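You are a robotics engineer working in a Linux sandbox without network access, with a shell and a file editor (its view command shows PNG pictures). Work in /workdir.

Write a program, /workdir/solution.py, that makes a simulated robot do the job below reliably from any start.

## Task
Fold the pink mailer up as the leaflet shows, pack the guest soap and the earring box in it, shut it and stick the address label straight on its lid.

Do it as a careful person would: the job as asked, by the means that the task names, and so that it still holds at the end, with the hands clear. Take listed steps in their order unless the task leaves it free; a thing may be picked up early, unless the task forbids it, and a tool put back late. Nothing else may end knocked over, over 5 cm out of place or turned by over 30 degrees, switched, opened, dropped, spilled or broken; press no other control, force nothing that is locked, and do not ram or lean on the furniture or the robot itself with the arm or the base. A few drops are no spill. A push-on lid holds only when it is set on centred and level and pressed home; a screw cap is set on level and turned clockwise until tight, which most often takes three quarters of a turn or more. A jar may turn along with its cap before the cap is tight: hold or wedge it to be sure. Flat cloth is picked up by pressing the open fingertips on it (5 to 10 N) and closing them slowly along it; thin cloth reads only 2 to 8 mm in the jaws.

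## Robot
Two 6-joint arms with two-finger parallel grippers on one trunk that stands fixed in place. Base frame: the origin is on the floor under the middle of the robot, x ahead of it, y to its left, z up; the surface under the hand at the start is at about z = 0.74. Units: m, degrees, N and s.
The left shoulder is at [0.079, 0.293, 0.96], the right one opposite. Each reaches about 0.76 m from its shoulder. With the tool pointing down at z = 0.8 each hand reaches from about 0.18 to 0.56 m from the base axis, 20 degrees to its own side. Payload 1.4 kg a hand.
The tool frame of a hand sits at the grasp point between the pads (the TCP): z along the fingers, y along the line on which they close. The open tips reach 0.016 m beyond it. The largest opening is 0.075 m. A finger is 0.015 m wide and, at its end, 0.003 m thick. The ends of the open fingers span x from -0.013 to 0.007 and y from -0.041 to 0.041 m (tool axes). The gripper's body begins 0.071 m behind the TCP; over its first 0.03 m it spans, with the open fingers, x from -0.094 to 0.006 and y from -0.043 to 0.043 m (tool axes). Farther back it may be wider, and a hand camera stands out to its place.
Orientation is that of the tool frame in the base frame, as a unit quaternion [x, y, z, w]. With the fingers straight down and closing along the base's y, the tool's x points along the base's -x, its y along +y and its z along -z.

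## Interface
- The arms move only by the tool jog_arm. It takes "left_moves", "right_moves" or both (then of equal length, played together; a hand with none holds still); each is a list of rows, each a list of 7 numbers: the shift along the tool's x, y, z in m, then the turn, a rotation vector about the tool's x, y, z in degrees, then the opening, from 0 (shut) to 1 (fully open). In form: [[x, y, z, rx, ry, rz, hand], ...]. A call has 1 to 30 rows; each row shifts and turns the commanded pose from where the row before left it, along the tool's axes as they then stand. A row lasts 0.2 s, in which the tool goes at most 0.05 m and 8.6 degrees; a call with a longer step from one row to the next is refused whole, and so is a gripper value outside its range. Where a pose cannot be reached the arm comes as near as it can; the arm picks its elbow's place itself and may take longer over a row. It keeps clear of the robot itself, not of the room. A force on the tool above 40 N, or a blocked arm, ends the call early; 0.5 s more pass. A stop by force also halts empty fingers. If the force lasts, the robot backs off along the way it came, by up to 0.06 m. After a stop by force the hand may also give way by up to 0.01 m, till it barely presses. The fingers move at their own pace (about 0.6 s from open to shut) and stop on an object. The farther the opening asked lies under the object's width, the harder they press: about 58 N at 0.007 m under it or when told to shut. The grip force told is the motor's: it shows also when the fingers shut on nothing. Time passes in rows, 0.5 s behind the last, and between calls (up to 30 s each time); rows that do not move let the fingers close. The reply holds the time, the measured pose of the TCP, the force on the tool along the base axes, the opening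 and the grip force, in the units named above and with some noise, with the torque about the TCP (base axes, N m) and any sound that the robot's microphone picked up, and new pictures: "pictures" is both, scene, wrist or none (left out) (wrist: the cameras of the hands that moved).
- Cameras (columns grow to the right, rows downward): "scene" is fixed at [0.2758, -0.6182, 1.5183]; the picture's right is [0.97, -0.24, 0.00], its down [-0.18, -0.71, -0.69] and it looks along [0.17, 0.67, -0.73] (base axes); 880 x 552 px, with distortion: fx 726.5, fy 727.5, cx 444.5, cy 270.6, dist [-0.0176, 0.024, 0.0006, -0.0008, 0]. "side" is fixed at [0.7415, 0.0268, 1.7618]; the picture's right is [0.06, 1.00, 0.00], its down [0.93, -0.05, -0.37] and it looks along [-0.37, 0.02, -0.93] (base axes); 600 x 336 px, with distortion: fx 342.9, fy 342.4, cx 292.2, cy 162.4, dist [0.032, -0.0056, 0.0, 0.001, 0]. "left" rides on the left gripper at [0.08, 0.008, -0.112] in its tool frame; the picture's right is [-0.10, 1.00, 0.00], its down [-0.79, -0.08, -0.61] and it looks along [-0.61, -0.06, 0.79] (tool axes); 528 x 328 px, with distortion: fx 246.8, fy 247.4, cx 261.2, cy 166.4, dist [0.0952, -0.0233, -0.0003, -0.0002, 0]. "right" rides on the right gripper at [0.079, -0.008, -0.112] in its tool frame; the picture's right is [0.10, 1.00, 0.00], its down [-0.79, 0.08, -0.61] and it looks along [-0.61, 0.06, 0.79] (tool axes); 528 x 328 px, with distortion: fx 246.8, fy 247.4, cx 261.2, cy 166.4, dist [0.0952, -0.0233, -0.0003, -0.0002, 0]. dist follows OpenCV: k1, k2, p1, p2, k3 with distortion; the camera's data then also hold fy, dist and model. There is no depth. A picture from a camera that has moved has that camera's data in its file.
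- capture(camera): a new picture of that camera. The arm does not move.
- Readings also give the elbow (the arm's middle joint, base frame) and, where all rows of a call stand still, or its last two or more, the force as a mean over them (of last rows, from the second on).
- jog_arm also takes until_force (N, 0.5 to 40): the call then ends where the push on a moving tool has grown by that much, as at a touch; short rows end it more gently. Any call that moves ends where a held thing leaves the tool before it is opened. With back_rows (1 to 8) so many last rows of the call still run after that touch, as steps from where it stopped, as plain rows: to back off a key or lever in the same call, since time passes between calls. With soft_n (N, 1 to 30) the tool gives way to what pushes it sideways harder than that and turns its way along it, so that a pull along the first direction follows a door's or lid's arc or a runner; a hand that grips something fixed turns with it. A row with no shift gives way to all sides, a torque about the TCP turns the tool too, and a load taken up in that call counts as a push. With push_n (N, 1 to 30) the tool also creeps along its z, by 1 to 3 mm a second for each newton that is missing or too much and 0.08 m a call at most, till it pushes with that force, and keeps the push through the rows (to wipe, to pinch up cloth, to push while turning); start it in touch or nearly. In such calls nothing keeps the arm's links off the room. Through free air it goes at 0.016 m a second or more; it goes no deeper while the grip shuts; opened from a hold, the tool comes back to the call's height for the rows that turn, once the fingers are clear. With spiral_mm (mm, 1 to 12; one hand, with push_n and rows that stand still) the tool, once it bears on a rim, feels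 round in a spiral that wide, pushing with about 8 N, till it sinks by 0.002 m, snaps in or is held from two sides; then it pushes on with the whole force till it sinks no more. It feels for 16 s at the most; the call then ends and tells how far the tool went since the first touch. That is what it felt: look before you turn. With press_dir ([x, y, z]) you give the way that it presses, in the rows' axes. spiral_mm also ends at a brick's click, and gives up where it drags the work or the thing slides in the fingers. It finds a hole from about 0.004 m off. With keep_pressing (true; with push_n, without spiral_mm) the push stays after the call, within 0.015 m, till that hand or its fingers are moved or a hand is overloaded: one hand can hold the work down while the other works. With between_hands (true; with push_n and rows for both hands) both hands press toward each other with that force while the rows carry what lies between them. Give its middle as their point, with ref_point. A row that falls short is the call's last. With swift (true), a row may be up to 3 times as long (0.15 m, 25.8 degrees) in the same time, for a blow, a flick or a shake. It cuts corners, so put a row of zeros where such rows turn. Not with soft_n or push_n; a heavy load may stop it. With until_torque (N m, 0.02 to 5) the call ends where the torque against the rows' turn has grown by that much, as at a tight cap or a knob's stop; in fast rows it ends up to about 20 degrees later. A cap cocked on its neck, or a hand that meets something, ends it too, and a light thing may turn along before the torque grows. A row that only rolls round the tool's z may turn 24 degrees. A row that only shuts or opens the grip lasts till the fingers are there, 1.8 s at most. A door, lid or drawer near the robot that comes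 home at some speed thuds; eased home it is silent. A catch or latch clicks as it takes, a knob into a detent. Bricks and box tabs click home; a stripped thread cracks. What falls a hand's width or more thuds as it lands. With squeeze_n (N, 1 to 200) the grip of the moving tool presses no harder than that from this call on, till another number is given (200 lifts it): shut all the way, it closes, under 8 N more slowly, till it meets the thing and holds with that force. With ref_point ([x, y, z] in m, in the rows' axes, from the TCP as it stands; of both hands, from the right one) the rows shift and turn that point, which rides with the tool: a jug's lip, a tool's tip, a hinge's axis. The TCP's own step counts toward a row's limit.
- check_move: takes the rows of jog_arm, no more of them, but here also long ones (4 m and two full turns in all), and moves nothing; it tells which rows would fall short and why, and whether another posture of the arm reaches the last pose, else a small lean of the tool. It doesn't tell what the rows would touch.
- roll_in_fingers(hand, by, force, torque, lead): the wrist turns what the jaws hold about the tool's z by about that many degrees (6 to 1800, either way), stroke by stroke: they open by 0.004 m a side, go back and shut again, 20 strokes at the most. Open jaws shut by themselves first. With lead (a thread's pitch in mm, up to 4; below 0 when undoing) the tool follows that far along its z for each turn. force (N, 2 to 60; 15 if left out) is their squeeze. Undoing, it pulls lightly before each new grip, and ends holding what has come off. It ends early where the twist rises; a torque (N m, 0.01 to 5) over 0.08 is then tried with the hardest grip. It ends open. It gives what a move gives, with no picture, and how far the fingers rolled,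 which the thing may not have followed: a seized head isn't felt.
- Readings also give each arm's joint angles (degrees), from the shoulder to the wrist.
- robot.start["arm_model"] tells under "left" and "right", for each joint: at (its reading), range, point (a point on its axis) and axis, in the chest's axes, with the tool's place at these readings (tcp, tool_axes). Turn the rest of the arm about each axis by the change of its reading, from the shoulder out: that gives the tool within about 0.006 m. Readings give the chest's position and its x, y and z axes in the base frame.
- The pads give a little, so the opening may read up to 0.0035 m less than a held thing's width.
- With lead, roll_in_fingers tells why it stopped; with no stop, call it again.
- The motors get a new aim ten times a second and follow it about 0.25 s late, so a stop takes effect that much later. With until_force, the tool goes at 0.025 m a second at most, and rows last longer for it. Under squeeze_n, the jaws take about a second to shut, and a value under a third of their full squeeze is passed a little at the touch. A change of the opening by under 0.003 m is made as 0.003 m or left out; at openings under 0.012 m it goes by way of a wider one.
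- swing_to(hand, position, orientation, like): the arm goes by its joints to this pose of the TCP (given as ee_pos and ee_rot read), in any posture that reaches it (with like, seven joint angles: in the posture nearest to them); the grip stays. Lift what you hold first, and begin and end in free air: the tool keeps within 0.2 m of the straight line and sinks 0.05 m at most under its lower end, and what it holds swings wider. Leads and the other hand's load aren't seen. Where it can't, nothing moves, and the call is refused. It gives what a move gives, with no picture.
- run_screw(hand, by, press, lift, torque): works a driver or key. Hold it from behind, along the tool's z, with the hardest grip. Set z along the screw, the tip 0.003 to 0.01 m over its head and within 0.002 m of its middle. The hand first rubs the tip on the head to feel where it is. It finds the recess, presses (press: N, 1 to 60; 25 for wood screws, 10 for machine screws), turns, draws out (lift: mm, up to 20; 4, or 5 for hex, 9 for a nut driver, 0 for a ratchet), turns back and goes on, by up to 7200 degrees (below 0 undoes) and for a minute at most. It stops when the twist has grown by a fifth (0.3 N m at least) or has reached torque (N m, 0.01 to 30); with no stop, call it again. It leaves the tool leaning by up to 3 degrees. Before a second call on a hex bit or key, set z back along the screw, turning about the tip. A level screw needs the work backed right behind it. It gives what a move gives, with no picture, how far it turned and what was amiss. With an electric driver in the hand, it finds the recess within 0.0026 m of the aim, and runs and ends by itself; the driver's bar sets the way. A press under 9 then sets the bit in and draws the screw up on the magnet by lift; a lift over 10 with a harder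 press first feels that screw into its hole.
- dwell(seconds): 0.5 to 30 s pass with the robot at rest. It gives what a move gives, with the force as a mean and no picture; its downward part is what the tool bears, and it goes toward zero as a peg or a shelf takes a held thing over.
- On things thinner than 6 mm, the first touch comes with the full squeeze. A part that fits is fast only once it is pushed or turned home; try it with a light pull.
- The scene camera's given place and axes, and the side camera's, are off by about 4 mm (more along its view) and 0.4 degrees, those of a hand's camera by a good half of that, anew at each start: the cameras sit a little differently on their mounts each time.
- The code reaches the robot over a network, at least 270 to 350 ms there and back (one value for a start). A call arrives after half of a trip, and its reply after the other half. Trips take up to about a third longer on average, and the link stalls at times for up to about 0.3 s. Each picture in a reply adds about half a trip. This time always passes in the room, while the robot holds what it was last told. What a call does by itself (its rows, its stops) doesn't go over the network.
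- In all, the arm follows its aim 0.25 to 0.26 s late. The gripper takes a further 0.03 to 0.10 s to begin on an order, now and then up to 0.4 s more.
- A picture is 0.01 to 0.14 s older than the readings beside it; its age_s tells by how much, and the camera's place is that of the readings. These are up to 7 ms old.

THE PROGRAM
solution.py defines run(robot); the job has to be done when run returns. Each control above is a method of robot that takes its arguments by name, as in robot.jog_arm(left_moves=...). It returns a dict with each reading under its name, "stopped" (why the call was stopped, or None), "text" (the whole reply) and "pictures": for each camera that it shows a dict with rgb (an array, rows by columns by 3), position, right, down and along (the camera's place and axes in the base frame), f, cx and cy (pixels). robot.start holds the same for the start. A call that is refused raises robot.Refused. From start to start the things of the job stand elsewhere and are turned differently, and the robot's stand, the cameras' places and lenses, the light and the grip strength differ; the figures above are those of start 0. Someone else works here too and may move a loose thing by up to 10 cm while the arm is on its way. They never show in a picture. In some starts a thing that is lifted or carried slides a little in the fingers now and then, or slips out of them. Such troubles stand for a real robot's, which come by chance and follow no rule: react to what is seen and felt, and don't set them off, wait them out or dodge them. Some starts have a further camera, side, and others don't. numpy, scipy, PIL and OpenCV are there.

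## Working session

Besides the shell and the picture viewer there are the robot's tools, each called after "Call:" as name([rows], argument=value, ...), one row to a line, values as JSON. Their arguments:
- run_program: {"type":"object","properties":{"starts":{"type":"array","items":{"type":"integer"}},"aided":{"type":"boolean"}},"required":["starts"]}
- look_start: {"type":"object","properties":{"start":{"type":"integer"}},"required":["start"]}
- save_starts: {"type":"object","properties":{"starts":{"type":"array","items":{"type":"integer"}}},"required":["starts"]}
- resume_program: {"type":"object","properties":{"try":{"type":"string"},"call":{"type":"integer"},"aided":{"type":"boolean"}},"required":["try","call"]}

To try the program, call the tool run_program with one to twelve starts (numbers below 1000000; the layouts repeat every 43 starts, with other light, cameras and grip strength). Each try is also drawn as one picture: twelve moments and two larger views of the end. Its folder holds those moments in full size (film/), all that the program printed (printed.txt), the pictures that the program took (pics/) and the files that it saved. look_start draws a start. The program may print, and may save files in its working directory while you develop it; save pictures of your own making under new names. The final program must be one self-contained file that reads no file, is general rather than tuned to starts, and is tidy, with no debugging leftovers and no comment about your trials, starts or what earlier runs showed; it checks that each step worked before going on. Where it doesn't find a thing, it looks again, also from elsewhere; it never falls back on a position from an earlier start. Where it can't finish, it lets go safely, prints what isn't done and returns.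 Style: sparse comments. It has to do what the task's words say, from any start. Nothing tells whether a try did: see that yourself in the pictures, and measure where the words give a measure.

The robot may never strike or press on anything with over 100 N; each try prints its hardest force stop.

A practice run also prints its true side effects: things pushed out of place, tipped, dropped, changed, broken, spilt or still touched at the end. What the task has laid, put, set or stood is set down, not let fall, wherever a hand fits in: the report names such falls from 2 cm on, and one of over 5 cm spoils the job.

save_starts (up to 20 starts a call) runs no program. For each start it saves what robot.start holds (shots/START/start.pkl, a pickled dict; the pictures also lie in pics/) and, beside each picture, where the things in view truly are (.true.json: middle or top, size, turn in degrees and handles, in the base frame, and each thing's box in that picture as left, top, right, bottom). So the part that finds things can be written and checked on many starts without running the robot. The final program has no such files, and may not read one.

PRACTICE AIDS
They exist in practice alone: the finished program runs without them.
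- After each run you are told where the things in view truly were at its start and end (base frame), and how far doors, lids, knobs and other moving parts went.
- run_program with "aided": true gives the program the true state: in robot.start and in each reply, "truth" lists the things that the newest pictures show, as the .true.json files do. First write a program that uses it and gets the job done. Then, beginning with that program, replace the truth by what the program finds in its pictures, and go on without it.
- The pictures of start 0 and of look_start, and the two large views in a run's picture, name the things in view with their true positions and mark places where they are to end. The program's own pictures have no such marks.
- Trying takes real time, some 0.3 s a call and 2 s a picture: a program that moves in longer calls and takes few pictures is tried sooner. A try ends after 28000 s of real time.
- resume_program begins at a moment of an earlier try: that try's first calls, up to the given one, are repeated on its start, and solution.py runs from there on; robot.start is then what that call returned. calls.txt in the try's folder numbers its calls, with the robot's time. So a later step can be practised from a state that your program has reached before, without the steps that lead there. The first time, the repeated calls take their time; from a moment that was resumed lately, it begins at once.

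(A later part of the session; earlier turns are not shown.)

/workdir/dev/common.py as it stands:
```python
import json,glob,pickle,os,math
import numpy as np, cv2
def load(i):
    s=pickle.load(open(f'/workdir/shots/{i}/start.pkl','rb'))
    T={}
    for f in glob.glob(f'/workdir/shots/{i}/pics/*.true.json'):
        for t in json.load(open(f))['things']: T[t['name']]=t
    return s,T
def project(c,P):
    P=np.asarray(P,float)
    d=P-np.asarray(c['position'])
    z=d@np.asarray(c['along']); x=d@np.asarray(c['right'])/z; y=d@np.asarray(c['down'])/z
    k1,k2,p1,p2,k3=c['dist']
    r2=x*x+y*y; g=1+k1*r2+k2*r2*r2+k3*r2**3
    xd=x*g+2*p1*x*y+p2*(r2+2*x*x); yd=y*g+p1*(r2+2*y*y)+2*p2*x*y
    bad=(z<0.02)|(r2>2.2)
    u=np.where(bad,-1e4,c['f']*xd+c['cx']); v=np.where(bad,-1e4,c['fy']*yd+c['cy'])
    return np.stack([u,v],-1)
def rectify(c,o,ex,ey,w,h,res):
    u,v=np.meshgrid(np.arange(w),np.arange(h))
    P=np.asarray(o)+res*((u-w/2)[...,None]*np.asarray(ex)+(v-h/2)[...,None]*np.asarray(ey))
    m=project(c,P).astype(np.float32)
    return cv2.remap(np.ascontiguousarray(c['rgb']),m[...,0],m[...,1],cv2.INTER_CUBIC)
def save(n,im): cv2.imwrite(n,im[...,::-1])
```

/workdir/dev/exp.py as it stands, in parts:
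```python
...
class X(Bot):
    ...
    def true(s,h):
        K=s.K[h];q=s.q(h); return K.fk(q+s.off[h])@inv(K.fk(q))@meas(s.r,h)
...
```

```bash
cd /workdir && cat dev/job.py dev/harness.py dev/dry.py solution.py
```

```text
from core import *


def flat_rim(angles):
    T = panel_poses(angles)
    return OUTLINE[[T[name][2, 2] > 0.9999 for name in OWNER]]


class Job(Rig):
    def __init__(self, robot):
        super().__init__(robot)
        self.calibration = Calibration(self.arms)
        self.angles = {}
        self.M = None

    def find_blank(self):
        view = self.view("scene")
        grid = table_grid((430, 0), 400, 8, CARD)
        _, M = match_blank(card_evidence(view, grid), grid, range(0, 360, 6))
        T, _, _ = view.fit(inv(view.T) @ M, OUTLINE, (12, 7, 4, 3), [30] * 3 + [2] * 3)
        M = view.T @ T
        ray = M[:3, 3] - view.T[:3, 3]
        self.M = flat_pose(*(M[:3, 3] + ray * (TABLE - M[2, 3]) / ray[2] / 2)[:2], yaw_of(M))
        self.calibration.new_place(self.M, (7, 7, 0.6))

    def sight(self, hand, rough=False):
        """Adds a hand's picture of the flat parts of the blank to the calibration."""
        view = self.view(hand)
        given = view.T
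        if self.width(hand) > OPEN - 1:
            self.calibration.add_fingers(hand, view, self.reading(hand))
        view.T, M, rim = self.camera(hand, view), self.M, flat_rim(self.angles)
        if rough:
            grid = table_grid(M[:2, 3], 330, 5, CARD)
            _, M = match_blank(card_evidence(view, grid), grid, yaw_of(M) + np.arange(-12, 13, 3))
        reaches = (22, 14, 8, 5, 3, 3) if rough else (12, 7, 4, 3)
        T, info, good = view.fit(inv(view.T) @ M, rim, reaches, [25] * 3 + [5] * 3)
        self.robot.say('  sight', hand, good.sum(), offset(inv(self.M) @ view.T @ T))
        if good.sum() > 40:
            self.calibration.add(hand, self.joints(hand), given, T, info)

    def calibrate(self):
        for k, (p, lean, body) in enumerate((
                ((170, -40, 170), [], (-0.8, 0.6)),
                ((175, 40, 110), [(-X, 15)], (-1, -0.4)),
                ((120, -110, 110), [(-X, 30)], (0, 1)),
                ((175, -20, 100), [(Y, 30)], (-1, 0.1)))):
            paths = {}
            for h, s in SIDE.items():
                flip = vec(s, 1, 1)
                R = facing(leaning(*lean) * flip, vec(*body, 0) * flip)
                paths[h] = self.travel(h, [self.eased(h, placed(self.M, p * flip, R))], TABLE + 100)
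            self.play(paths, rest=1, pictures="wrist")
            for h in HANDS:
                self.sight(h, rough=k == 0)
            self.M = self.calibration.solve()
        self.robot.say('  cal', *[f'{a.error} {offset(a.mount)}' for a in self.arms.values()], np.array(self.calibration.misfit), self.M[:3, 3])

    def pin_path(self, hand, p, height=90):
        s = SIDE[hand]
        R = facing(leaning((-s * X, 35), (Y, 10)), -s * X)
        return self.travel(hand, [self.eased(hand, placed(self.M, (*p, 7), R))], TABLE + height, step=25)

    def overfold(self, hand, name, along, length, body, pin, push=24, tilt=15, side_tilt=0, gap=36.0, force=20):
        _, point, axis, _ = PANELS[name]
        inward = np.cross(axis, Z)
        hinge = vec(*point, 0) + along * abs(axis)
        R = facing(leaning((inward, tilt), (body, side_tilt)), body)
        tip = finger_tip(R, -inward, gap)
        spot = lambda u, z: placed(self.M, hinge - u * inward + z * Z, R, tip)
        polar = lambda a, r: spot(r * cos(a), CARD / 2 + r * sin(a))
        other = OTHER[hand]
        paths = {hand: self.travel(hand, [spot(length + 7, 70)], TABLE + 90)}
        if pin is not None:
            paths[other] = self.pin_path(other, pin)
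        self.play(paths, {hand: gap, **({other: 0} if pin is not None else {})})
        if pin is not None:
            self.press(other, force)
        self.move(hand, [spot(length + 7, 8)], step=25, rest=1, pictures="wrist")
        self.calibration.new_place(self.M, (5, 5, 2))
        self.sight(hand)
        self.M = self.calibration.solve()
        self.move(hand, [spot(length + 7, -10)], step=3, until_force=7)
        d = self.M[:3, :3] @ inward
        go = lambda a, z: self.shifted(hand, a * d + z * Z)
        path = [go(push * s, -1) for s in (0.25, 0.5, 0.75, 1, 1, 1)] + [go(push, 1), go(push, 3)]
        path += [go(push + length * (1 - cos(a)), 3 + length * sin(a)) for a in range(5, 41, 5)]
        r = 0.68 * length
        path += self.route(hand, [polar(65, 0.75 * length), polar(80, r), polar(92, r)], 12, start=path[-1])
        self.play({hand: path}, pictures="wrist")
        self.move(hand, [polar(a, r) for a in range(104, 165, 12)])
        self.move(hand, [polar(190, r)], step=3, until_force=8, pictures="wrist")
        self.move(hand, [polar(a, r) for a in range(160, 60, -15)] + [polar(65, length + 25)], step=15, pictures="wrist")
        self.angles[name] = 90

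    def fold_ear(self, hand, gap=36.0, z=34, shut=4.0):
        s = SIDE[hand]
        R = facing(leaning((-s * X, 30)), -s * X)
        tip = finger_tip(R, Y, gap, -8)
        spot = lambda x, y, h=z, tip=tip: placed(self.M, (s * (90 + x), y - 51.5, h), R, tip)
        self.play({hand: self.travel(hand, [spot(32, -22)], TABLE + 90)}, {hand: gap}, pictures="wrist")
        self.move(hand, [spot(32, 0), spot(27, 15), spot(16, 25), spot(0, 30), spot(-15, 28), spot(-26, 22)], step=10, pictures="wrist")
        self.move(hand, [spot(-26, 1.5, tip=vec(-8, 0, 16))], shut, step=2, rest=2, pictures="wrist")
        self.move(hand, [spot(-26, 22)], gap, step=2)
        self.move(hand, [spot(-15, 28), spot(0, 30), spot(12, 30), spot(20, 30, 90)], step=12, pictures="wrist")
"dev only: logging proxy, offline stand-in, clearance model"
import sys,os,time,pickle,glob,traceback; sys.path.insert(0,'/workdir/dev')
from core import *
import common
np.set_printoptions(suppress=True,precision=1,linewidth=220)
AB={'front wall':'front','back wall':'back','lid':'lid','tuck flap':'tuck'}
for h in HANDS:
    for a,b in (('front ear','front ear'),('back ear','back ear'),('lid wing','wing'),('outer wall','wall'),('wall top','top'),('inner wall','inner')): AB[f'{h} {a}']=f'{h} {b}'
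short=lambda n:''.join(w[0] for w in n.split()).upper() if ' ' in n else n[0].upper()
def startno():
    m=re.search(r'start(\d+)',os.getcwd()); return int(m.group(1)) if m else 20
def truth_of(r):
    A={};M=None;O={}
    for t in r.get('truth') or []:
        n=t['name']
        if n=='pink mailer': M=t
        elif n.startswith('pink mailer ') and 'now' in t: A[AB.get(n[12:],n[12:])]=t['now']
        else: O[n]=t
    return M,A,O
def capsules(arm,q,gap):
    T,P,ax=arm.chain(q); C=[]; g=gap/2
    t=lambda *p:at(T,p)
    for s in (1,-1):
        C+=[('tip',t(-1,s*(g+2),12),t(-8,s*(g+4),-12),4),('finger',t(-8,s*(g+5),-15),t(-15,s*(g+10),-62),13),('finger',t(-18,s*(g+4),-15),t(-62,s*(g+8),-66),10)]
        C+=[('body',t(-16,s*24,-93),t(-72,s*24,-93),24)]
    C+=[('cam',t(80,0,-112),t(88,0,-124),20),('stalk',t(0,0,-125),t(80,0,-122),8),('motor',t(-43,0,-115),P[5],33),('j5',P[5],P[4],36),('j4',P[4],P[3],38),('fore',P[3],P[2],36),('upper',P[2],P[1],40)]
    return C
def segd(a,b,c,d):
    s=np.linspace(0,1,12)[:,None]; P=a+(b-a)*s; e=d-c; u=np.clip((P-c)@e/(e@e+1e-9),0,1); return np.linalg.norm(P-c-u[:,None]*e,axis=1).min()
def clearance(arms,q,gap):
    L,R=[capsules(arms[h],q[h],gap[h]) for h in HANDS]
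    return min((round(segd(a[1],a[2],b[1],b[2])-a[3]-b[3]),a[0],b[0]) for a in L for b in R)
class Proxy:
    def __init__(s,robot,n0=0):
        s.rb=robot; s.start=robot.start; s.Refused=robot.Refused; s.n=n0; s.log=[]; s.f=open('log.txt','w'); s.job=None; s.t0=time.time(); s.M=None; s.A={}; s.last=robot.start; s.states={}
        s.log.append(dict(robot.start,n=n0,tag='start',M=None))
    def say(s,*a): print(*a,file=s.f,flush=True)
    def __getattr__(s,name):
        def call(**k):
            s.snap()
            r=getattr(s.rb,name)(**k); s.n+=1; s.note(name,r,k); return r
        return call
    def snap(s):
        j=s.job
        if j is not None:
            try: s.states[s.n]=pickle.dumps({k:v for k,v in j.__dict__.items() if k not in('robot','reply')})
            except Exception as e: pass
    def note(s,name,r,k):
        st=[f for f in traceback.extract_stack() if not f.filename.endswith('harness.py') and f.name not in('play','move','<module>','run','<lambda>','view','_run_code','_run_module_code','run_path','_run_module_as_main')]
        tag=f'{st[-1].name}:{st[-1].lineno}' if st else ''
        if 'left_ee_pos' in r: s.last=r
        M,A,O=truth_of(r); s.A.update(A); j=s.job; out=[f"{s.n} {s.last['clock']:.0f}s {tag}"]; Mj=getattr(j,'M',None)
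        if j is not None and Mj is not None and name!='capture':
            keep=j.reply; j.reply=s.last
            for h in HANDS:
                if h+'_moves' in k or name!='jog_arm':
                    out.append(f"{h[0]}{at(inv(Mj)@j.tool(h),TIP)} F{np.round(Mj[:3,:3].T@np.array(s.last[h+'_contact_force'])).astype(int)} w{j.width(h):.1f}")
            j.reply=keep
        if M is not None and Mj is not None:
            d=inv(Mj)@flat_pose(1000*M['centre'][0],1000*M['centre'][1],M['yaw']); out.append(f"M({d[0,3]:.0f},{d[1,3]:.0f},{yaw_of(d):.0f}"+(f",t{M['tilt']})" if M['tilt'] else ')'))
        out.append(' '.join(f"{short(n)}={v:.0f}" for n,v in sorted(A.items()) if abs(v)>0.7))
        if r.get('stopped'): out.append('STOP '+r['stopped'][11:75])
        for key,v in r.items():
            if 'reach' in key or 'sound' in key or 'heard' in key or 'microphone' in key: out.append(f'!! {key[:22]}: {str(v)[:90]}')
        s.say(*out); s.log.append(dict({**s.last,'pictures':{}},**r,n=s.n,tag=tag,M=Mj,wall=time.time()-s.t0,kw=k,A=dict(s.A)))
    def close(s):
        s.snap(); s.say('wall',round(time.time()-s.t0)); pickle.dump(s.log,open('log.pkl','wb')); pickle.dump(s.states,open('states.pkl','wb'))
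def runjob(robot,cls,script,resume=None):
    p=Proxy(robot,resume[1] if resume else 0)
    if resume:
        j=cls.__new__(cls); j.__dict__.update(pickle.loads(pickle.load(open(f'/workdir/runs/{resume[0]}/states.pkl','rb'))[resume[1]])); j.robot=p; j.reply=robot.start
        if 'left_ee_pos' not in j.reply: j.reply=p.last=[e for e in pickle.load(open(f'/workdir/runs/{resume[0]}/log.pkl','rb')) if e['n']==resume[1]][0]
    else: j=cls(p)
    p.job=j
    if isinstance(robot,Fake): cls.sight=lambda *a,**k:None
    try: script(j)
    except Exception:
        p.say(traceback.format_exc()[-900:])
        if isinstance(robot,Fake): traceback.print_exc()
    p.close()
class Fake:
    "arms follow the rows exactly; reports reach and arm-arm clearance"
    class Refused(Exception): pass
    def __init__(s,start,resume=None):
        st,T=common.load(start); s.start=dict(st); s.pics=st['pictures']; rig=Rig(s); s.arms=rig.arms; s.T=dict(rig.aim); s.n=0
        if resume:
            s.start=dict([e for e in pickle.load(open(f'/workdir/runs/{resume[0]}/log.pkl','rb')) if e['n']==resume[1]][0]); s.n=resume[1]
            S=pickle.loads(pickle.load(open(f'/workdir/runs/{resume[0]}/states.pkl','rb'))[resume[1]]); s.T=dict(S['aim']); s.arms=S['arms']
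        s.r={k:v for k,v in s.start.items() if k.startswith(HANDS) and 'reach' not in k}; s.r.update(clock=0,pictures={},stopped=None); s.trace=[]
    def jog_arm(s,**k):
        r=dict(s.r); s.n+=1; n=max(len(k.get(h+'_moves',[])) for h in HANDS); q={h:np.array(r[h+'_joint angles'])[Arm.JOINTS] for h in HANDS}; worst=(999,); assert 0<n<=30
        for i in range(n):
            for h in HANDS:
                if h+'_moves' not in k: continue
                row=np.array(k[h+'_moves'][i]); assert np.linalg.norm(row[:3])<=0.05 and (np.linalg.norm(row[3:6])<=8.6),row
                s.T[h]=s.T[h]@nudge(row[:6]*[1000,1000,1000,1,1,1]); r[h+'_width']=row[6]*0.075
                try: q[h]=s.arms[h].joints_for(s.T[h],q[h],-0.3) if not s.arms[h].error.any() else s.arms[h].solve(s.T[h],q[h])
                except Unreachable: print('SHORT',s.n,i,h,q[h])
            gap={h:r[h+'_width']*1000 for h in HANDS}; worst=min(worst,clearance(s.arms,q,gap)+(i,)); s.trace.append((s.n,dict(q),gap))
        if worst[0]<60: print('call',s.n,'clearance',worst)
        for h in HANDS: r[h+'_joint angles']=np.insert(q[h],2,0); r[h+'_ee_pos']=s.T[h][:3,3]/1000; r[h+'_ee_rot']=Rotation.from_matrix(s.T[h][:3,:3]).as_quat()
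        r['clock']+=0.2*n+0.9; s.r=r; return r
    def capture(s,camera): return {'pictures':{camera:s.pics.get(camera,s.pics['scene'])}}
    def dwell(s,seconds): return s.r
import sys,os; sys.path.insert(0,'/workdir/dev'); sys.path.insert(0,'/workdir')
os.makedirs('/tmp/dry',exist_ok=True); os.chdir('/tmp/dry')
import solution, harness
f=harness.Fake(int(sys.argv[1]) if len(sys.argv)>1 else 20,getattr(solution,'RES',None)); solution.run(f); print('calls',f.n,'sim time',round(f.r['clock']))
import sys; sys.path.insert(0,'/workdir/dev')
from harness import *
from job import *
RES=None
def script(j):
    k=startno()//43; push=(24,18,30)[k%3]; tilt=(15,10)[k//3%2]; st=(20,30)[k//6%2]
    j.robot.say('variant',push,tilt,st)
    j.find_blank(); j.calibrate()
    j.overfold('left','left back ear',76,49,Y,(70,80),push,tilt,st)
    j.overfold('right','right back ear',76,49,Y,(-45,120),push,tilt,st)
    j.overfold('left','front',-45,60.5,X,(15,135),push,tilt,20)
    j.fold_ear('left')
def run(robot): runjob(robot,Job,script,RES)
```

View /workdir/start0/pics/000_scene.png

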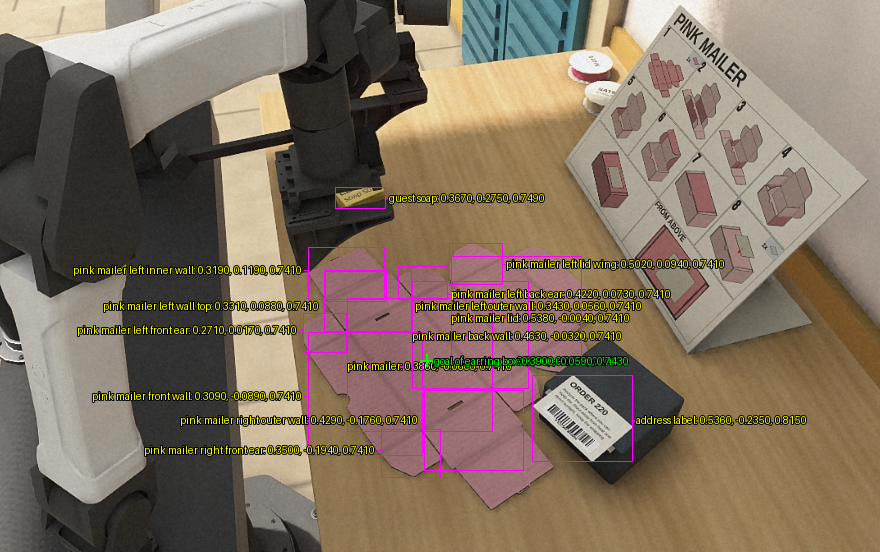

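```bash
cd /workdir && ls out runs runs/018_start20 runs/018_start20/film; cat runs/018_start20/log.txt; cat runs/018_start20/printed.txt | head -30; python3 -c "
import json;print(json.dumps(json.load(open('shots/20/pics/000_scene.true.json')))[:6000])" ; ls shots/20 shots/20/pics
```

```text
out:
a.png
a20.png
a4.png
avg.npy
blank0.png
blank20.png
blank22.png
blank23.png
blank26.png
blank4.png
blank5.png
g0.png
g12.png
g16.png
g4.png
g8.png
leaf.png
top0.png
top1.png
top2.png
wfit.pkl

runs:
004_start20
005_start1
006_start20
006_start4
007_start20
008_start20
009_start20
010_start20
011_start20
012_start20
013_start20
014_start20
015_start20
016_start20
017_start20
018_start106
018_start149
018_start192
018_start20
018_start235
018_start63

runs/018_start20:
calls.txt
film
film.png
log.pkl
log.txt
pics
printed.txt
solution.py
states.pkl

runs/018_start20/film:
00_0s.png
01_6s.png
02_20s.png
03_28s.png
04_35s.png
05_42s.png
06_57s.png
07_63s.png
08_72s.png
09_80s.png
10_92s.png
11_92s.png
variant 24 15 20
1 2s calibrate:53 l[-171.7  -39.2  174.1] F[-1 -1  3] w75.0 r[167.4 -39.5 171.8] F[ 3 -4 -2] w75.0 M(5,5,-0) 
  sight left 182 [10.9 19.8  7.   1.9 -0.5  2.5]
  sight right 250 [17.9  2.1 -7.3 -1.8 -2.9 -1.6]
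2 6s calibrate:53 l[-175.7   38.1  112.5] F[0 0 2] w75.0 r[176.9  39.3 112.9] F[ 0 -1  2] w75.0 M(4,-1,-1) 
  sight left 274 [-3.7  2.2 -2.1  1.1  0.1  0.2]
  sight right 281 [ 0.2  1.8  1.1 -0.2  0.3  0.2]
3 10s calibrate:53 l[-121.5 -110.6  108.8] F[0 4 0] w75.0 r[ 122.3 -111.6  107.7] F[ 0  4 -1] w75.0 M(3,2,-1) 
  sight left 243 [ 0.  -2.   0.2  0.3  0.1  0.4]
  sight right 233 [-2.6 -2.5 -0.9  0.4  0.1 -0.4]
4 14s calibrate:53 l[-174.7  -21.9  100.3] F[0 0 2] w75.0 r[174.5 -23.3  99.4] F[-1  0  1] w75.0 M(5,-0,-1) 
  sight left 225 [2.4 1.  1.9 0.6 0.3 0.1]
  sight right 198 [-0.1  0.5 -1.2  0.3 -0.4 -0. ]
  cal [-1.1  0.3 -0.1  2.4  0.  -2.2] [-1.5 -2.5  0.3 -0.1 -0.   0.1] [ 0.8 -1.2  1.6 -2.6 -1.6 -1.9] [-0.8 -0.9 -1.5 -0.3 -0.1 -0.1] [3.7 2.5 5.3 6.8 5.3 9.4 3.4 1. ] [434.3  52.7 740.3]
5 18s overfold:76 l[-129.8   75.5   77.5] F[0 0 3] w35.9 r[68.9 80.4  9. ] F[ 1 -1  4] w0.0 M(6,5,-1) 
6 20s press:578 r[63.3 83.7  6.1] F[ 7 -7 20] w0.0 M(3,10,-1) 
7 21s overfold:79 l[-129.9   74.1   14.2] F[0 0 3] w35.9 M(3,10,-1) 
  sight left 138 [-6.2 10.3 -2.1  0.3 -0.3  1.1]
8 23s overfold:83 l[-125.    68.9    7.6] F[1 4 3] w35.9 M(7,1,-2)  STOP row 5 (left hand): the force on the tool changed by as much as w
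9 28s overfold:90 l[-103.7   68.4   33.8] F[-11  -2   7] w36.7 M(6,1,-2) LBE=38
10 30s overfold:91 l[-100.7   64.9    5.9] F[-17  -5   7] w37.0 M(19,4,1) LBE=4
11 32s overfold:92 l[-106.1   65.2    5.9] F[-1  2  4] w37.2 M(19,4,1) LBE=4 STOP row 4 (left hand): the force on the tool changed by as much as w
12 35s overfold:93 l[-144.5   67.6   80.2] F[ 0  0 -3] w35.9 M(19,4,1) LBE=16
13 40s overfold:76 l[-109.3  103.2    6.7] F[1 0 1] w0.0 r[123.4  75.9  64.5] F[0 1 2] w35.9 M(16,0,0) LBE=9
14 42s press:578 l[-108.9  104.7   -1.4] F[-2 -6 25] w0.0 M(16,0,0) LBE=11
15 43s overfold:79 r[126.2  72.    7.9] F[ 3 -4 14] w35.9 M(16,0,0) LBE=11
  sight right 123 [ 6.   1.8 -0.6 -0.   0.1  1.5]
16 45s overfold:83 r[120.   67.2  10.1] F[1 0 5] w35.9 M(11,-1,-1) LBE=11 STOP row 4 (right hand): the force on the tool changed by as much as 
17 50s overfold:90 r[66.8 75.9 37.5] F[ 3 -9  1] w35.9 M(-5,-2,-1) LBE=11
18 52s overfold:91 r[38.2 70.2 14.5] F[ 3 -8  4] w35.9 M(-6,-1,-1) LBE=11
19 54s overfold:92 r[38.2 70.1 14.4] F[-1  6  5] w35.9 M(-6,-1,-1) LBE=11 STOP row 4 (right hand): the force on the tool changed by as much as 
20 57s overfold:93 r[101.7  76.3  66.6] F[ 0 -1 -2] w35.9 M(-6,-1,-0) LBE=11
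21 61s overfold:76 l[ -82.9 -113.8   65.4] F[1 0 1] w35.9 r[ 10.9 132.2   8.5] F[ 2 -5  3] w0.0 M(-5,-7,2) 
22 63s press:578 r[  5.3 139.2   7.8] F[ 6 -7 20] w0.0 M(-9,-2,3) 
23 65s overfold:79 l[-101.1 -115.2    6.4] F[-1 -1  2] w35.9 M(-9,-2,3) 
  sight left 76 [-18.7  -6.5   0.    0.3  -0.2   4.6]
24 67s overfold:83 l[ -92.  -102.2    5. ] F[-2 -2  7] w35.9 M(6,4,-1)  STOP row 3 (left hand): the force on the tool changed by as much as w
25 72s overfold:90 l[-69.2 -25.8  62.7] F[-3 -3  1] w35.9 M(4,7,-1) LBE=9
26 74s overfold:91 l[-80.4  11.5  35.1] F[-1 -2  2] w35.9 M(4,7,-1) LBE=9
27 76s overfold:92 l[-84.9  12.7  17.1] F[-1 -1  2] w35.9 M(4,7,-1) LBE=9
28 80s overfold:93 l[-58.4 -58.4  95.5] F[ 0  1 -2] w35.9 M(4,7,-1) 
29 82s fold_ear:101 l[-159.2  -87.2   70.7] F[ 1 -1  0] w35.9 M(4,7,-1) 
30 86s fold_ear:102 l[-100.   -43.6   53.5] F[-3 -2  1] w35.9 M(4,7,-1) LBE=9
31 87s fold_ear:103 l[-100.2  -43.2   52.8] F[-1  1  1] w4.0 M(4,7,-1) LBE=9
32 89s fold_ear:104 l[-99.7 -41.   53.4] F[-2 -2  1] w35.9 M(4,7,-1) LBE=9
33 92s fold_ear:105 l[-130.4  -28.7  117.8] F[ 0  1 -2] w35.9 M(4,7,-1) 
wall 520
{"time_s": 0.0, "things": [{"name": "pink mailer", "centre": [0.438, 0.045, 0.741], "size": [0.186, 0.103, 0.003], "yaw": -86.0, "tilt": 0, "foot_top_z": [0.74, 0.743], "box": [327, 307, 450, 406]}, {"name": "guest soap", "centre": [0.679, 0.22, 0.749], "size": [0.07, 0.045, 0.018], "yaw": 51.0, "tilt": 0, "foot_top_z": [0.74, 0.758], "box": [472, 236, 509, 270]}, {"name": "pink mailer inside", "top": [0.442, 0.046, 0.743], "size": [0.142, 0.076], "yaw": -86.0}, {"name": "earring box", "centre": [0.375, 0.306, 0.749], "size": [0.05, 0.05, 0.018], "yaw": -77.0, "tilt": 0, "foot_top_z": [0.74, 0.758], "box": [295, 262, 319, 279]}, {"name": "address label", "centre": [0.61, -0.24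, 0.815], "size": [0.09, 0.066, 0.0], "yaw": -64.0, "tilt": 0, "foot_top_z": [0.815, 0.816], "box": [566, 380, 671, 452]}, {"name": "pink mailer right front ear", "centre": [0.365, -0.073, 0.741], "handles": [[0.37, -0.089, 0.741]], "moves": "turns", "axis": [-1.0, -0.07, 0.0], "pivot": [0.361, -0.05, 0.741], "now": -0.0, "shut_open": [90.0, 0.0], "box": [330, 405, 386, 442]}, {"name": "pink mailer front wall", "centre": [0.356, 0.04, 0.741], "moves": "turns", "axis": [-0.07, 1.0, 0.0], "pivot": [0.386, 0.042, 0.741], "now": 0.0, "shut_open": [90.0, 0.0], "box": [287, 327, 375, 420]}, {"name": "pink mailer left front ear", "centre": [0.349, 0.152, 0.741], "handles": [[0.352, 0.169, 0.741]], "moves": "turns", "axis": [1.0, 0.07, 0.0], "pivot": [0.349, 0.129, 0.741], "now": -0.0, "shut_open": [90.0, 0.0], "box": [285, 310, 326, 337]}, {"name": "pink mailer left inner wall", "centre": [0.424, 0.236, 0.741], "handles": [[0.422, 0.258, 0.741]], "moves": "turns", "axis": [1.0, 0.07, 0.0], "pivot": [0.426, 0.206, 0.741], "now": -0.0, "shut_open": [90.0, 0.0], "box": [306, 267, 375, 301]}, {"name": "pink mailer left wall top", "centre": [0.426, 0.203, 0.741], "moves": "turns", "axis": [1.0, 0.07, 0.0], "pivot": [0.427, 0.199, 0.741], "now": -0.0, "shut_open": [90.0, 0.0], "box": [315, 285, 377, 303]}, {"name": "pink mailer left outer wall", "centre": [0.429, 0.169, 0.741], "moves": "turns", "axis": [1.0, 0.07, 0.0], "pivot": [0.431, 0.138, 0.741], "now": -0.0, "shut_open": [90.0, 0.0], "box": [314, 286, 394, 325]}, {"name": "pink mailer right outer wall", "centre": [0.446, -0.078, 0.741], "moves": "turns", "axis": [-1.0, -0.07, 0.0], "pivot": [0.444, -0.048, 0.741], "now": -0.0, "shut_open": [90.0, 0.0], "box": [375, 381, 474, 439]}, {"name": "pink mailer right wall top", "centre":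 [0.449, -0.112, 0.741], "moves": "turns", "axis": [-1.0, -0.07, 0.0], "pivot": [0.449, -0.109, 0.741], "now": -0.0, "shut_open": [90.0, 0.0], "box": [398, 411, 473, 441]}, {"name": "pink mailer right inner wall", "centre": [0.451, -0.145, 0.741], "handles": [[0.453, -0.167, 0.741]], "moves": "turns", "axis": [-1.0, -0.07, 0.0], "pivot": [0.449, -0.115, 0.741], "now": -0.0, "shut_open": [90.0, 0.0], "box": [399, 415, 495, 476]}, {"name": "pink mailer left back ear", "centre": [0.51, 0.163, 0.741], "handles": [[0.505, 0.18, 0.741]], "moves": "turns", "axis": [1.0, 0.07, 0.0], "pivot": [0.514, 0.141, 0.741], "now": 0.0, "shut_open": [90.0, 0.0], "box": [386, 285, 431, 307]}, {"name": "pink mailer right back ear", "centre": [0.526, -0.061, 0.741], "handles": [[0.523, -0.078, 0.741]], "moves": "turns", "axis": [-1.0, -0.07, 0.0], "pivot": [0.527, -0.038, 0.741], "now": 0.0, "shut_open": [90.0, 0.0], "box": [452, 367, 496, 402]}]}
shots/20:
pics
start.pkl

shots/20/pics:
000_left.json
000_left.png
000_left.true.json
000_right.json
000_right.png
000_right.true.json
000_scene.json
000_scene.png
000_scene.true.json
000_side.json
000_side.png
000_side.true.json
```

View /workdir/out/leaf.png

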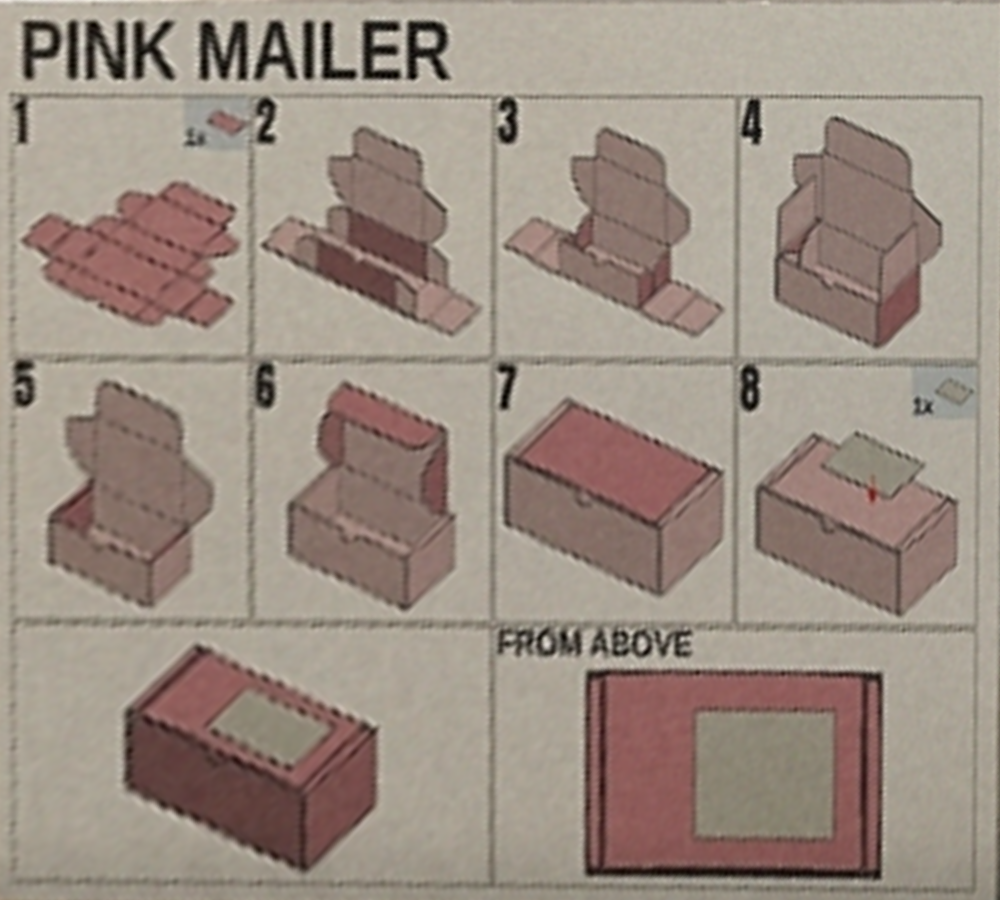

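View /workdir/runs/018_start20/film.png

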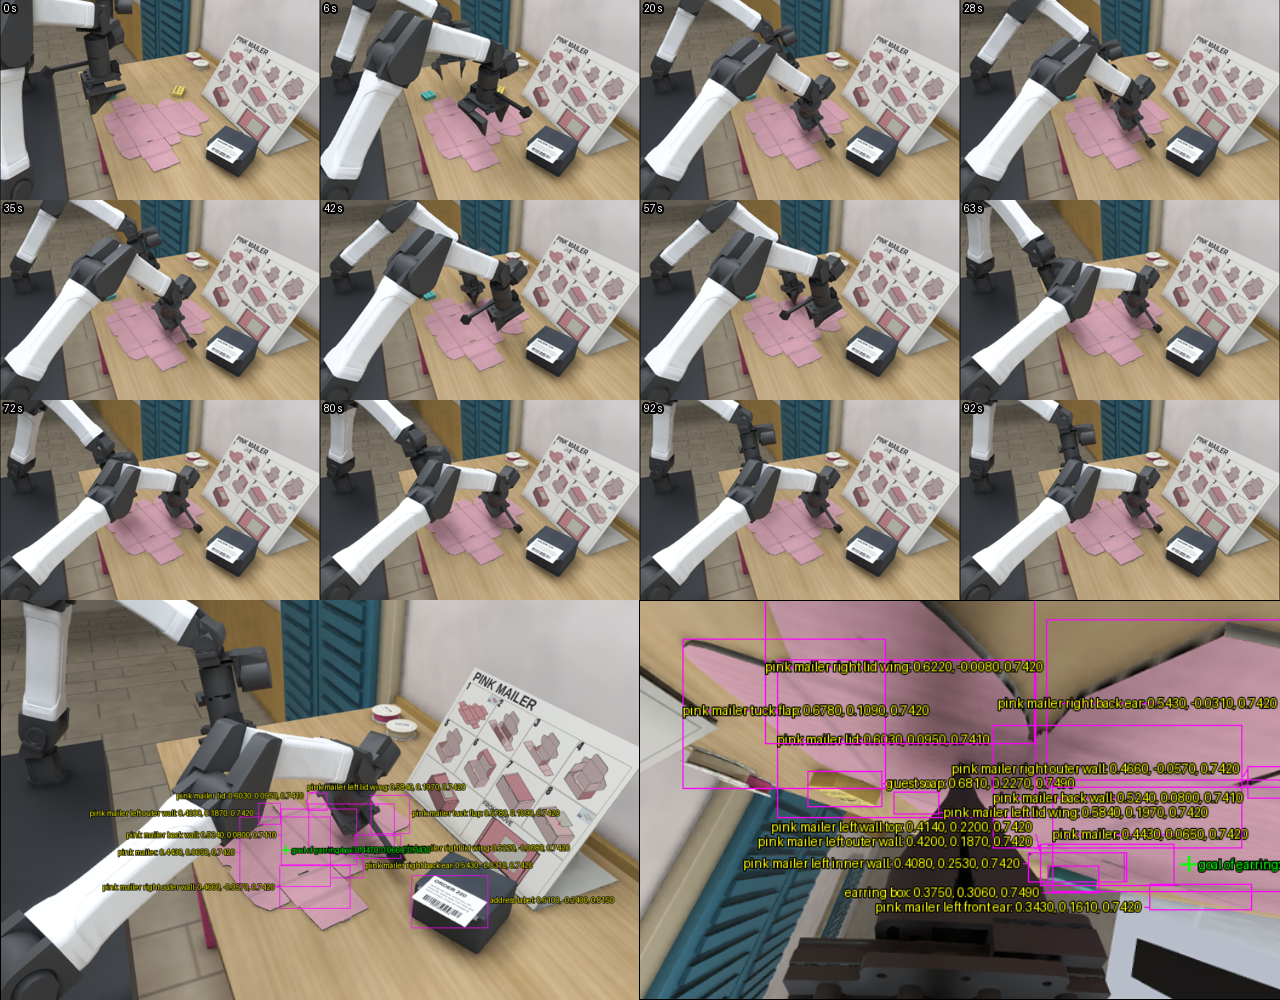

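```bash
cd /workdir && cat dev/common.py dev/stiff.py dev/sheet.py && python3 - <<'E'
import sys; sys.path.insert(0,'dev')
from harness import *
for i in range(43):
    st,T=common.load(i)
    th={t['name']:t for c in T.values() for t in (c['things'] if isinstance(c,dict) else c)} if isinstance(T,dict) and 'scene' in T else T
    g=lambda n:(tuple(int(1000*v) for v in th[n]['centre'][:2])+(int(th[n]['yaw']),)) if n in th else None
    print(i,g('pink mailer'),'soap',g('guest soap'),'box',g('earring box'),'label',g('address label'),'cam',np.round(st['pictures']['scene']['position'],2),'side' in st['pictures'])
st,T=common.load(20)
print(st['arm_model']['left'])
E
```

```text
import json,glob,pickle,os,math
import numpy as np, cv2
def load(i):
    s=pickle.load(open(f'/workdir/shots/{i}/start.pkl','rb'))
    T={}
    for f in glob.glob(f'/workdir/shots/{i}/pics/*.true.json'):
        for t in json.load(open(f))['things']: T[t['name']]=t
    return s,T
def project(c,P):
    P=np.asarray(P,float)
    d=P-np.asarray(c['position'])
    z=d@np.asarray(c['along']); x=d@np.asarray(c['right'])/z; y=d@np.asarray(c['down'])/z
    k1,k2,p1,p2,k3=c['dist']
    r2=x*x+y*y; g=1+k1*r2+k2*r2*r2+k3*r2**3
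    xd=x*g+2*p1*x*y+p2*(r2+2*x*x); yd=y*g+p1*(r2+2*y*y)+2*p2*x*y
    bad=(z<0.02)|(r2>2.2)
    u=np.where(bad,-1e4,c['f']*xd+c['cx']); v=np.where(bad,-1e4,c['fy']*yd+c['cy'])
    return np.stack([u,v],-1)
def rectify(c,o,ex,ey,w,h,res):
    u,v=np.meshgrid(np.arange(w),np.arange(h))
    P=np.asarray(o)+res*((u-w/2)[...,None]*np.asarray(ex)+(v-h/2)[...,None]*np.asarray(ey))
    m=project(c,P).astype(np.float32)
    return cv2.remap(np.ascontiguousarray(c['rgb']),m[...,0],m[...,1],cv2.INTER_CUBIC)
def save(n,im): cv2.imwrite(n,im[...,::-1])
import sys; sys.path.insert(0,'/workdir/dev')
from harness import *
D=[]
for run in sorted(glob.glob('/workdir/runs/018*')):
    L=pickle.load(open(run+'/log.pkl','rb')); S=pickle.load(open(run+'/states.pkl','rb')); print(run[-12:],end=' ')
    for e in L[1:]:
        st=pickle.loads(S[e['n']])
        for h in HANDS:
            arm=st['arms'][h]; q=np.array(e[h+'_joint angles'])[Arm.JOINTS]; T,P,ax=arm.chain(q)
            rd=pose(1000*np.array(e[h+'_ee_pos']),Rotation.from_quat(e[h+'_ee_rot']).as_matrix())
            if e['n'] in (12,20,28) and h+'_moves' in e['kw']: print(e['n'],(rd[:3,3]-st['aim'][h][:3,3]).round(0),end=' ')
            F=np.array(e[h+'_contact_force']); Mo=np.array(e[h+'_moment']); tau=np.cross(ax,T[:3,3]-P)/1000@F+ax@Mo
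            J=np.c_[np.radians(np.cross(ax,T[:3,3]-P)),ax].T
            dq=np.linalg.solve(J,np.r_[rd[:3,3]-st['aim'][h][:3,3],rotvec(rd[:3,:3]@st['aim'][h][:3,:3].T)])
            if (e['n']<=10 and h=='left') or e['n']<=5: D.append((e['n'],*dq,*tau))
    print()
D=np.array(D); np.set_printoptions(precision=2)
for j in range(6):
    x=np.radians(D[:,1+j]); y=D[:,7+j]; k=x@y/(x@x); print(j,'k',round(k,1),'resid',np.std(y-k*x).round(2),'tau sd',y.std().round(2),'free dq',D[D[:,0]<5,1+j].mean().round(2),D[D[:,0]<5,1+j].std().round(2))
import sys,glob,pickle; sys.path.insert(0,'/workdir/dev')
from common import *
# sheet.py run cams [calls]
run=sorted(glob.glob(f'/workdir/runs/{sys.argv[1]}*'))[0]; L=pickle.load(open(run+'/log.pkl','rb'))
cams=[{'s':'scene','l':'left','r':'right','d':'side'}[c] for c in sys.argv[2]]
sel=eval(sys.argv[3]) if len(sys.argv)>3 else None
ims=[]
for r in L:
    if sel is not None and r['n'] not in sel: continue
    for c in cams:
        if c not in r.get('pictures',{}): continue
        p=r['pictures'][c]; im=p['rgb']
        if c in('scene','side'):
            u,v=project(p,r['M'][:3,3]+[0,0,0.05]).astype(int); d=np.linalg.norm(p['position']-r['M'][:3,3]); w=int(0.22*p['f']/d); hh=int(w*328/528)
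            im=cv2.copyMakeBorder(im,400,400,400,400,0)[v+400-hh:v+400+hh,u+400-w:u+400+w]
        im=cv2.resize(im,(440,273),interpolation=cv2.INTER_AREA if im.shape[1]>440 else cv2.INTER_CUBIC)
        cv2.putText(im,f"{r['n']} {c[0]} {r['tag']}",(5,16),0,0.5,(255,255,0),1); ims.append(im)
W=3 if len(cams)==3 or len(ims)<7 else 4
ims+=[ims[0]*0]*(-len(ims)%W)
save('/workdir/out/a.png',np.vstack([np.hstack(ims[i:i+W]) for i in range(0,len(ims),W)]))
0 (386, -60, -70) soap (367, 275, 19) box (305, 379, 116) label (536, -235, -65) cam [ 0.3 -0.6  1.5] True
1 (285, -17, -102) soap (574, 233, 175) box (431, 361, 165) label (378, -335, -123) cam [0.3 0.7 1.4] True
2 (342, 98, -135) soap (487, 348, 20) box (309, 302, -20) label (377, -407, -60) cam [ 0.  -0.8  1.4] True
3 (505, 99, 38) soap (600, 377, 169) box (363, 381, -165) label (454, -205, -116) cam [0.1 0.8 1.4] True
4 (468, 57, -105) soap (550, 389, 145) box (404, 296, -113) label (543, -255, -104) cam [ 0.3 -0.5  1.6] True
5 (338, 148, -45) soap (392, 490, 5) box (482, 453, 119) label (526, -151, -92) cam [0.8 0.7 1.4] True
6 (460, 20, -66) soap (545, 398, 137) box (434, 327, -9) label (409, -360, -68) cam [ 0.4 -0.7  1.5] True
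7 (439, 33, 141) soap (363, 273, 34) box (466, 284, 28) label (463, -277, -122) cam [0.6 0.6 1.5] True
8 (346, -45, 111) soap (435, 188, 100) box (292, 264, 130) label (271, -424, -118) cam [ 0.2 -0.8  1.5] True
9 (521, -14, 124) soap (468, 291, 93) box (386, 201, 34) label (555, -334, -77) cam [0.2 0.7 1.4] True
10 (408, -54, -53) soap (553, 208, -162) box (470, 346, 92) label (471, -454, -63) cam [0.9 0.8 1.9] True
11 (503, 50, -139) soap (452, 371, -133) box (503, 276, -112) label (579, -393, -94) cam [ 0.2 -1.   1.7] True
12 (398, -13, -177) soap (582, 387, 40) box (390, 296, -166) label (367, -392, -88) cam [ 0.1 -0.8  1.4] True
13 (351, 52, -112) soap (466, 409, 110) box (607, 202, 167) label (523, -252, -118) cam [-0.1  0.9  1.6] True
14 (297, -7, -126) soap (485, 228, -101) box (320, 229, 180) label (365, -405, -56) cam [ 0.1 -0.8  1.4] True
15 (446, -47, -40) soap (410, 249, -5) box (302, 231, 81) label (310, -460, -62) cam [-0.  -0.8  1.5] True
16 (402, -146, -65) soap (253, 86, 37) box (350, 159, -101) label (356, -455, -99) cam [ 0.  -1.1  1.7] True
17 (469, 62, -134) soap (614, 309, -136) box (380, 310, 144) label (422, -277, -107) cam [ 0.1 -0.5  1.6] True
18 (361, -16, -96) soap (591, 206, 6) box (331, 255, -107) label (414, -447, -123) cam [0.1 0.8 1.8] True
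19 (544, 50, 102) soap (362, 349, -109) box (579, 352, 69) label (528, -346, -56) cam [ 0.1 -0.7  2. ] True
20 (438, 45, -86) soap (679, 220, 51) box (375, 306, -77) label (610, -240, -64) cam [ 0.2 -0.7  1.4] True
21 (468, -17, 65) soap (475, 299, -138) box (361, 304, -103) label (596, -430, -76) cam [ 0.3 -0.8  1.5] True
22 (379, 215, -107) soap (428, 495, 147) box (252, 423, -30) label (513, -212, -98) cam [ 0.8 -0.4  1.5] True
23 (394, 61, 21) soap (360, 441, 79) box (266, 471, -45) label (511, -209, -68) cam [0.9 0.5 1.6] True
24 (471, -206, -14) soap (408, 128, 31) box (626, 135, 71) label (423, -399, -107) cam [0.1 0.5 1.6] True
25 (292, 95, -88) soap (449, 282, -14) box (393, 404, 20) label (536, -273, -125) cam [0.1 0.8 1.4] True
26 (469, -67, 64) soap (632, 288, -138) box (535, 263, 6) label (416, -362, -65) cam [0.5 0.8 1.5] True
27 (324, 85, -127) soap (275, 401, 61) box (390, 355, -108) label (452, -251, -107) cam [0.2 0.8 1.5] True
28 (344, -91, -38) soap (411, 238, 111) box (421, 360, 49) label (372, -416, -95) cam [0.1 0.7 1.5] True
29 (415, 108, 166) soap (341, 339, 145) box (240, 342, -66) label (429, -306, -84) cam [0.2 0.8 1.5] True
30 (277, -112, -138) soap (338, 334, 85) box (496, 115, -86) label (305, -491, -66) cam [-0.3  0.5  1.4] True
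31 (438, 10, 134) soap (447, 247, 175) box (397, 332, 160) label (417, -363, -122) cam [ 0.8 -0.7  1.6] True
32 (441, -26, -118) soap (623, 189, 33) box (634, 374, 133) label (568, -314, -115) cam [0.2 0.5 1.7] True
33 (454, -19, -108) soap (618, 146, 142) box (434, 263, 1) label (415, -459, -81) cam [-0.1 -1.   1.6] True
34 (402, -63, 66) soap (458, 283, 144) box (566, 230, -142) label (377, -353, -105) cam [ 0.8 -0.6  1.5] True
35 (441, 26, 149) soap (435, 448, -122) box (356, 270, -102) label (523, -294, -83) cam [-0.1  1.4  1.8] True
36 (528, -51, 89) soap (411, 320, -67) box (518, 415, 90) label (464, -361, -124) cam [ 0.1 -0.6  1.5] True
37 (487, 8, 63) soap (560, 344, -165) box (458, 271, 21) label (575, -396, -116) cam [ 0.2 -0.6  1.6] True
38 (406, -68, -104) soap (480, 338, 26) box (352, 186, -13) label (466, -411, -104) cam [0.8 0.5 1.5] True
39 (492, -55, -133) soap (411, 201, 150) box (448, 315, -101) label (414, -450, -90) cam [-0.6 -1.1  1.8] True
40 (540, 17, 78) soap (434, 283, 57) box (432, 398, -35) label (473, -288, -75) cam [ 0.3 -0.7  1.4] True
41 (454, -46, -31) soap (510, 408, 47) box (396, 364, -163) label (441, -350, -90) cam [0.3 0.8 1.4] True
42 (378, 34, -60) soap (386, 374, 118) box (337, 483, -104) label (496, -242, -108) cam [0.1 0.8 1.5] True
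{'at': [15.62, 12.55, 0.0, 87.96, 78.99, 90.32, 15.05], 'range': [[-148.0, 173.0], [-88.0, 118.0], [0.0, 0.0], [2.0, 175.0], [-88.0, 88.0], [2.0, 178.0], [-118.0, 118.0]], 'point': [[0.06, 0.3, -0.0409], [0.0793, 0.2946, 0.0], [0.0793, 0.2946, 0.0], [0.1345, 0.2791, 0.2577], [0.377, 0.2113, 0.272], [0.4157, 0.2005, 0.1983], [0.378, 0.2113, 0.1627]], 'axis': [[0.0, 0.0, -1.0], [0.2693, 0.9631, 0.0], [0.0, 0.0, 0.0], [0.2693, 0.9631, 0.0], [0.2693, 0.9631, 0.0], [0.963, -0.2693, 0.0087], [-0.0099, -0.003, 0.9999]], 'slides': [False, False, False, False, False, False, False], 'tcp': [0.3353, 0.2121, 0.0313], 'tool_axes': [[-0.9999, 0.01, -0.0098], [0.01, 0.9999, 0.0031], [0.0099, 0.003, -0.9999]]}
```

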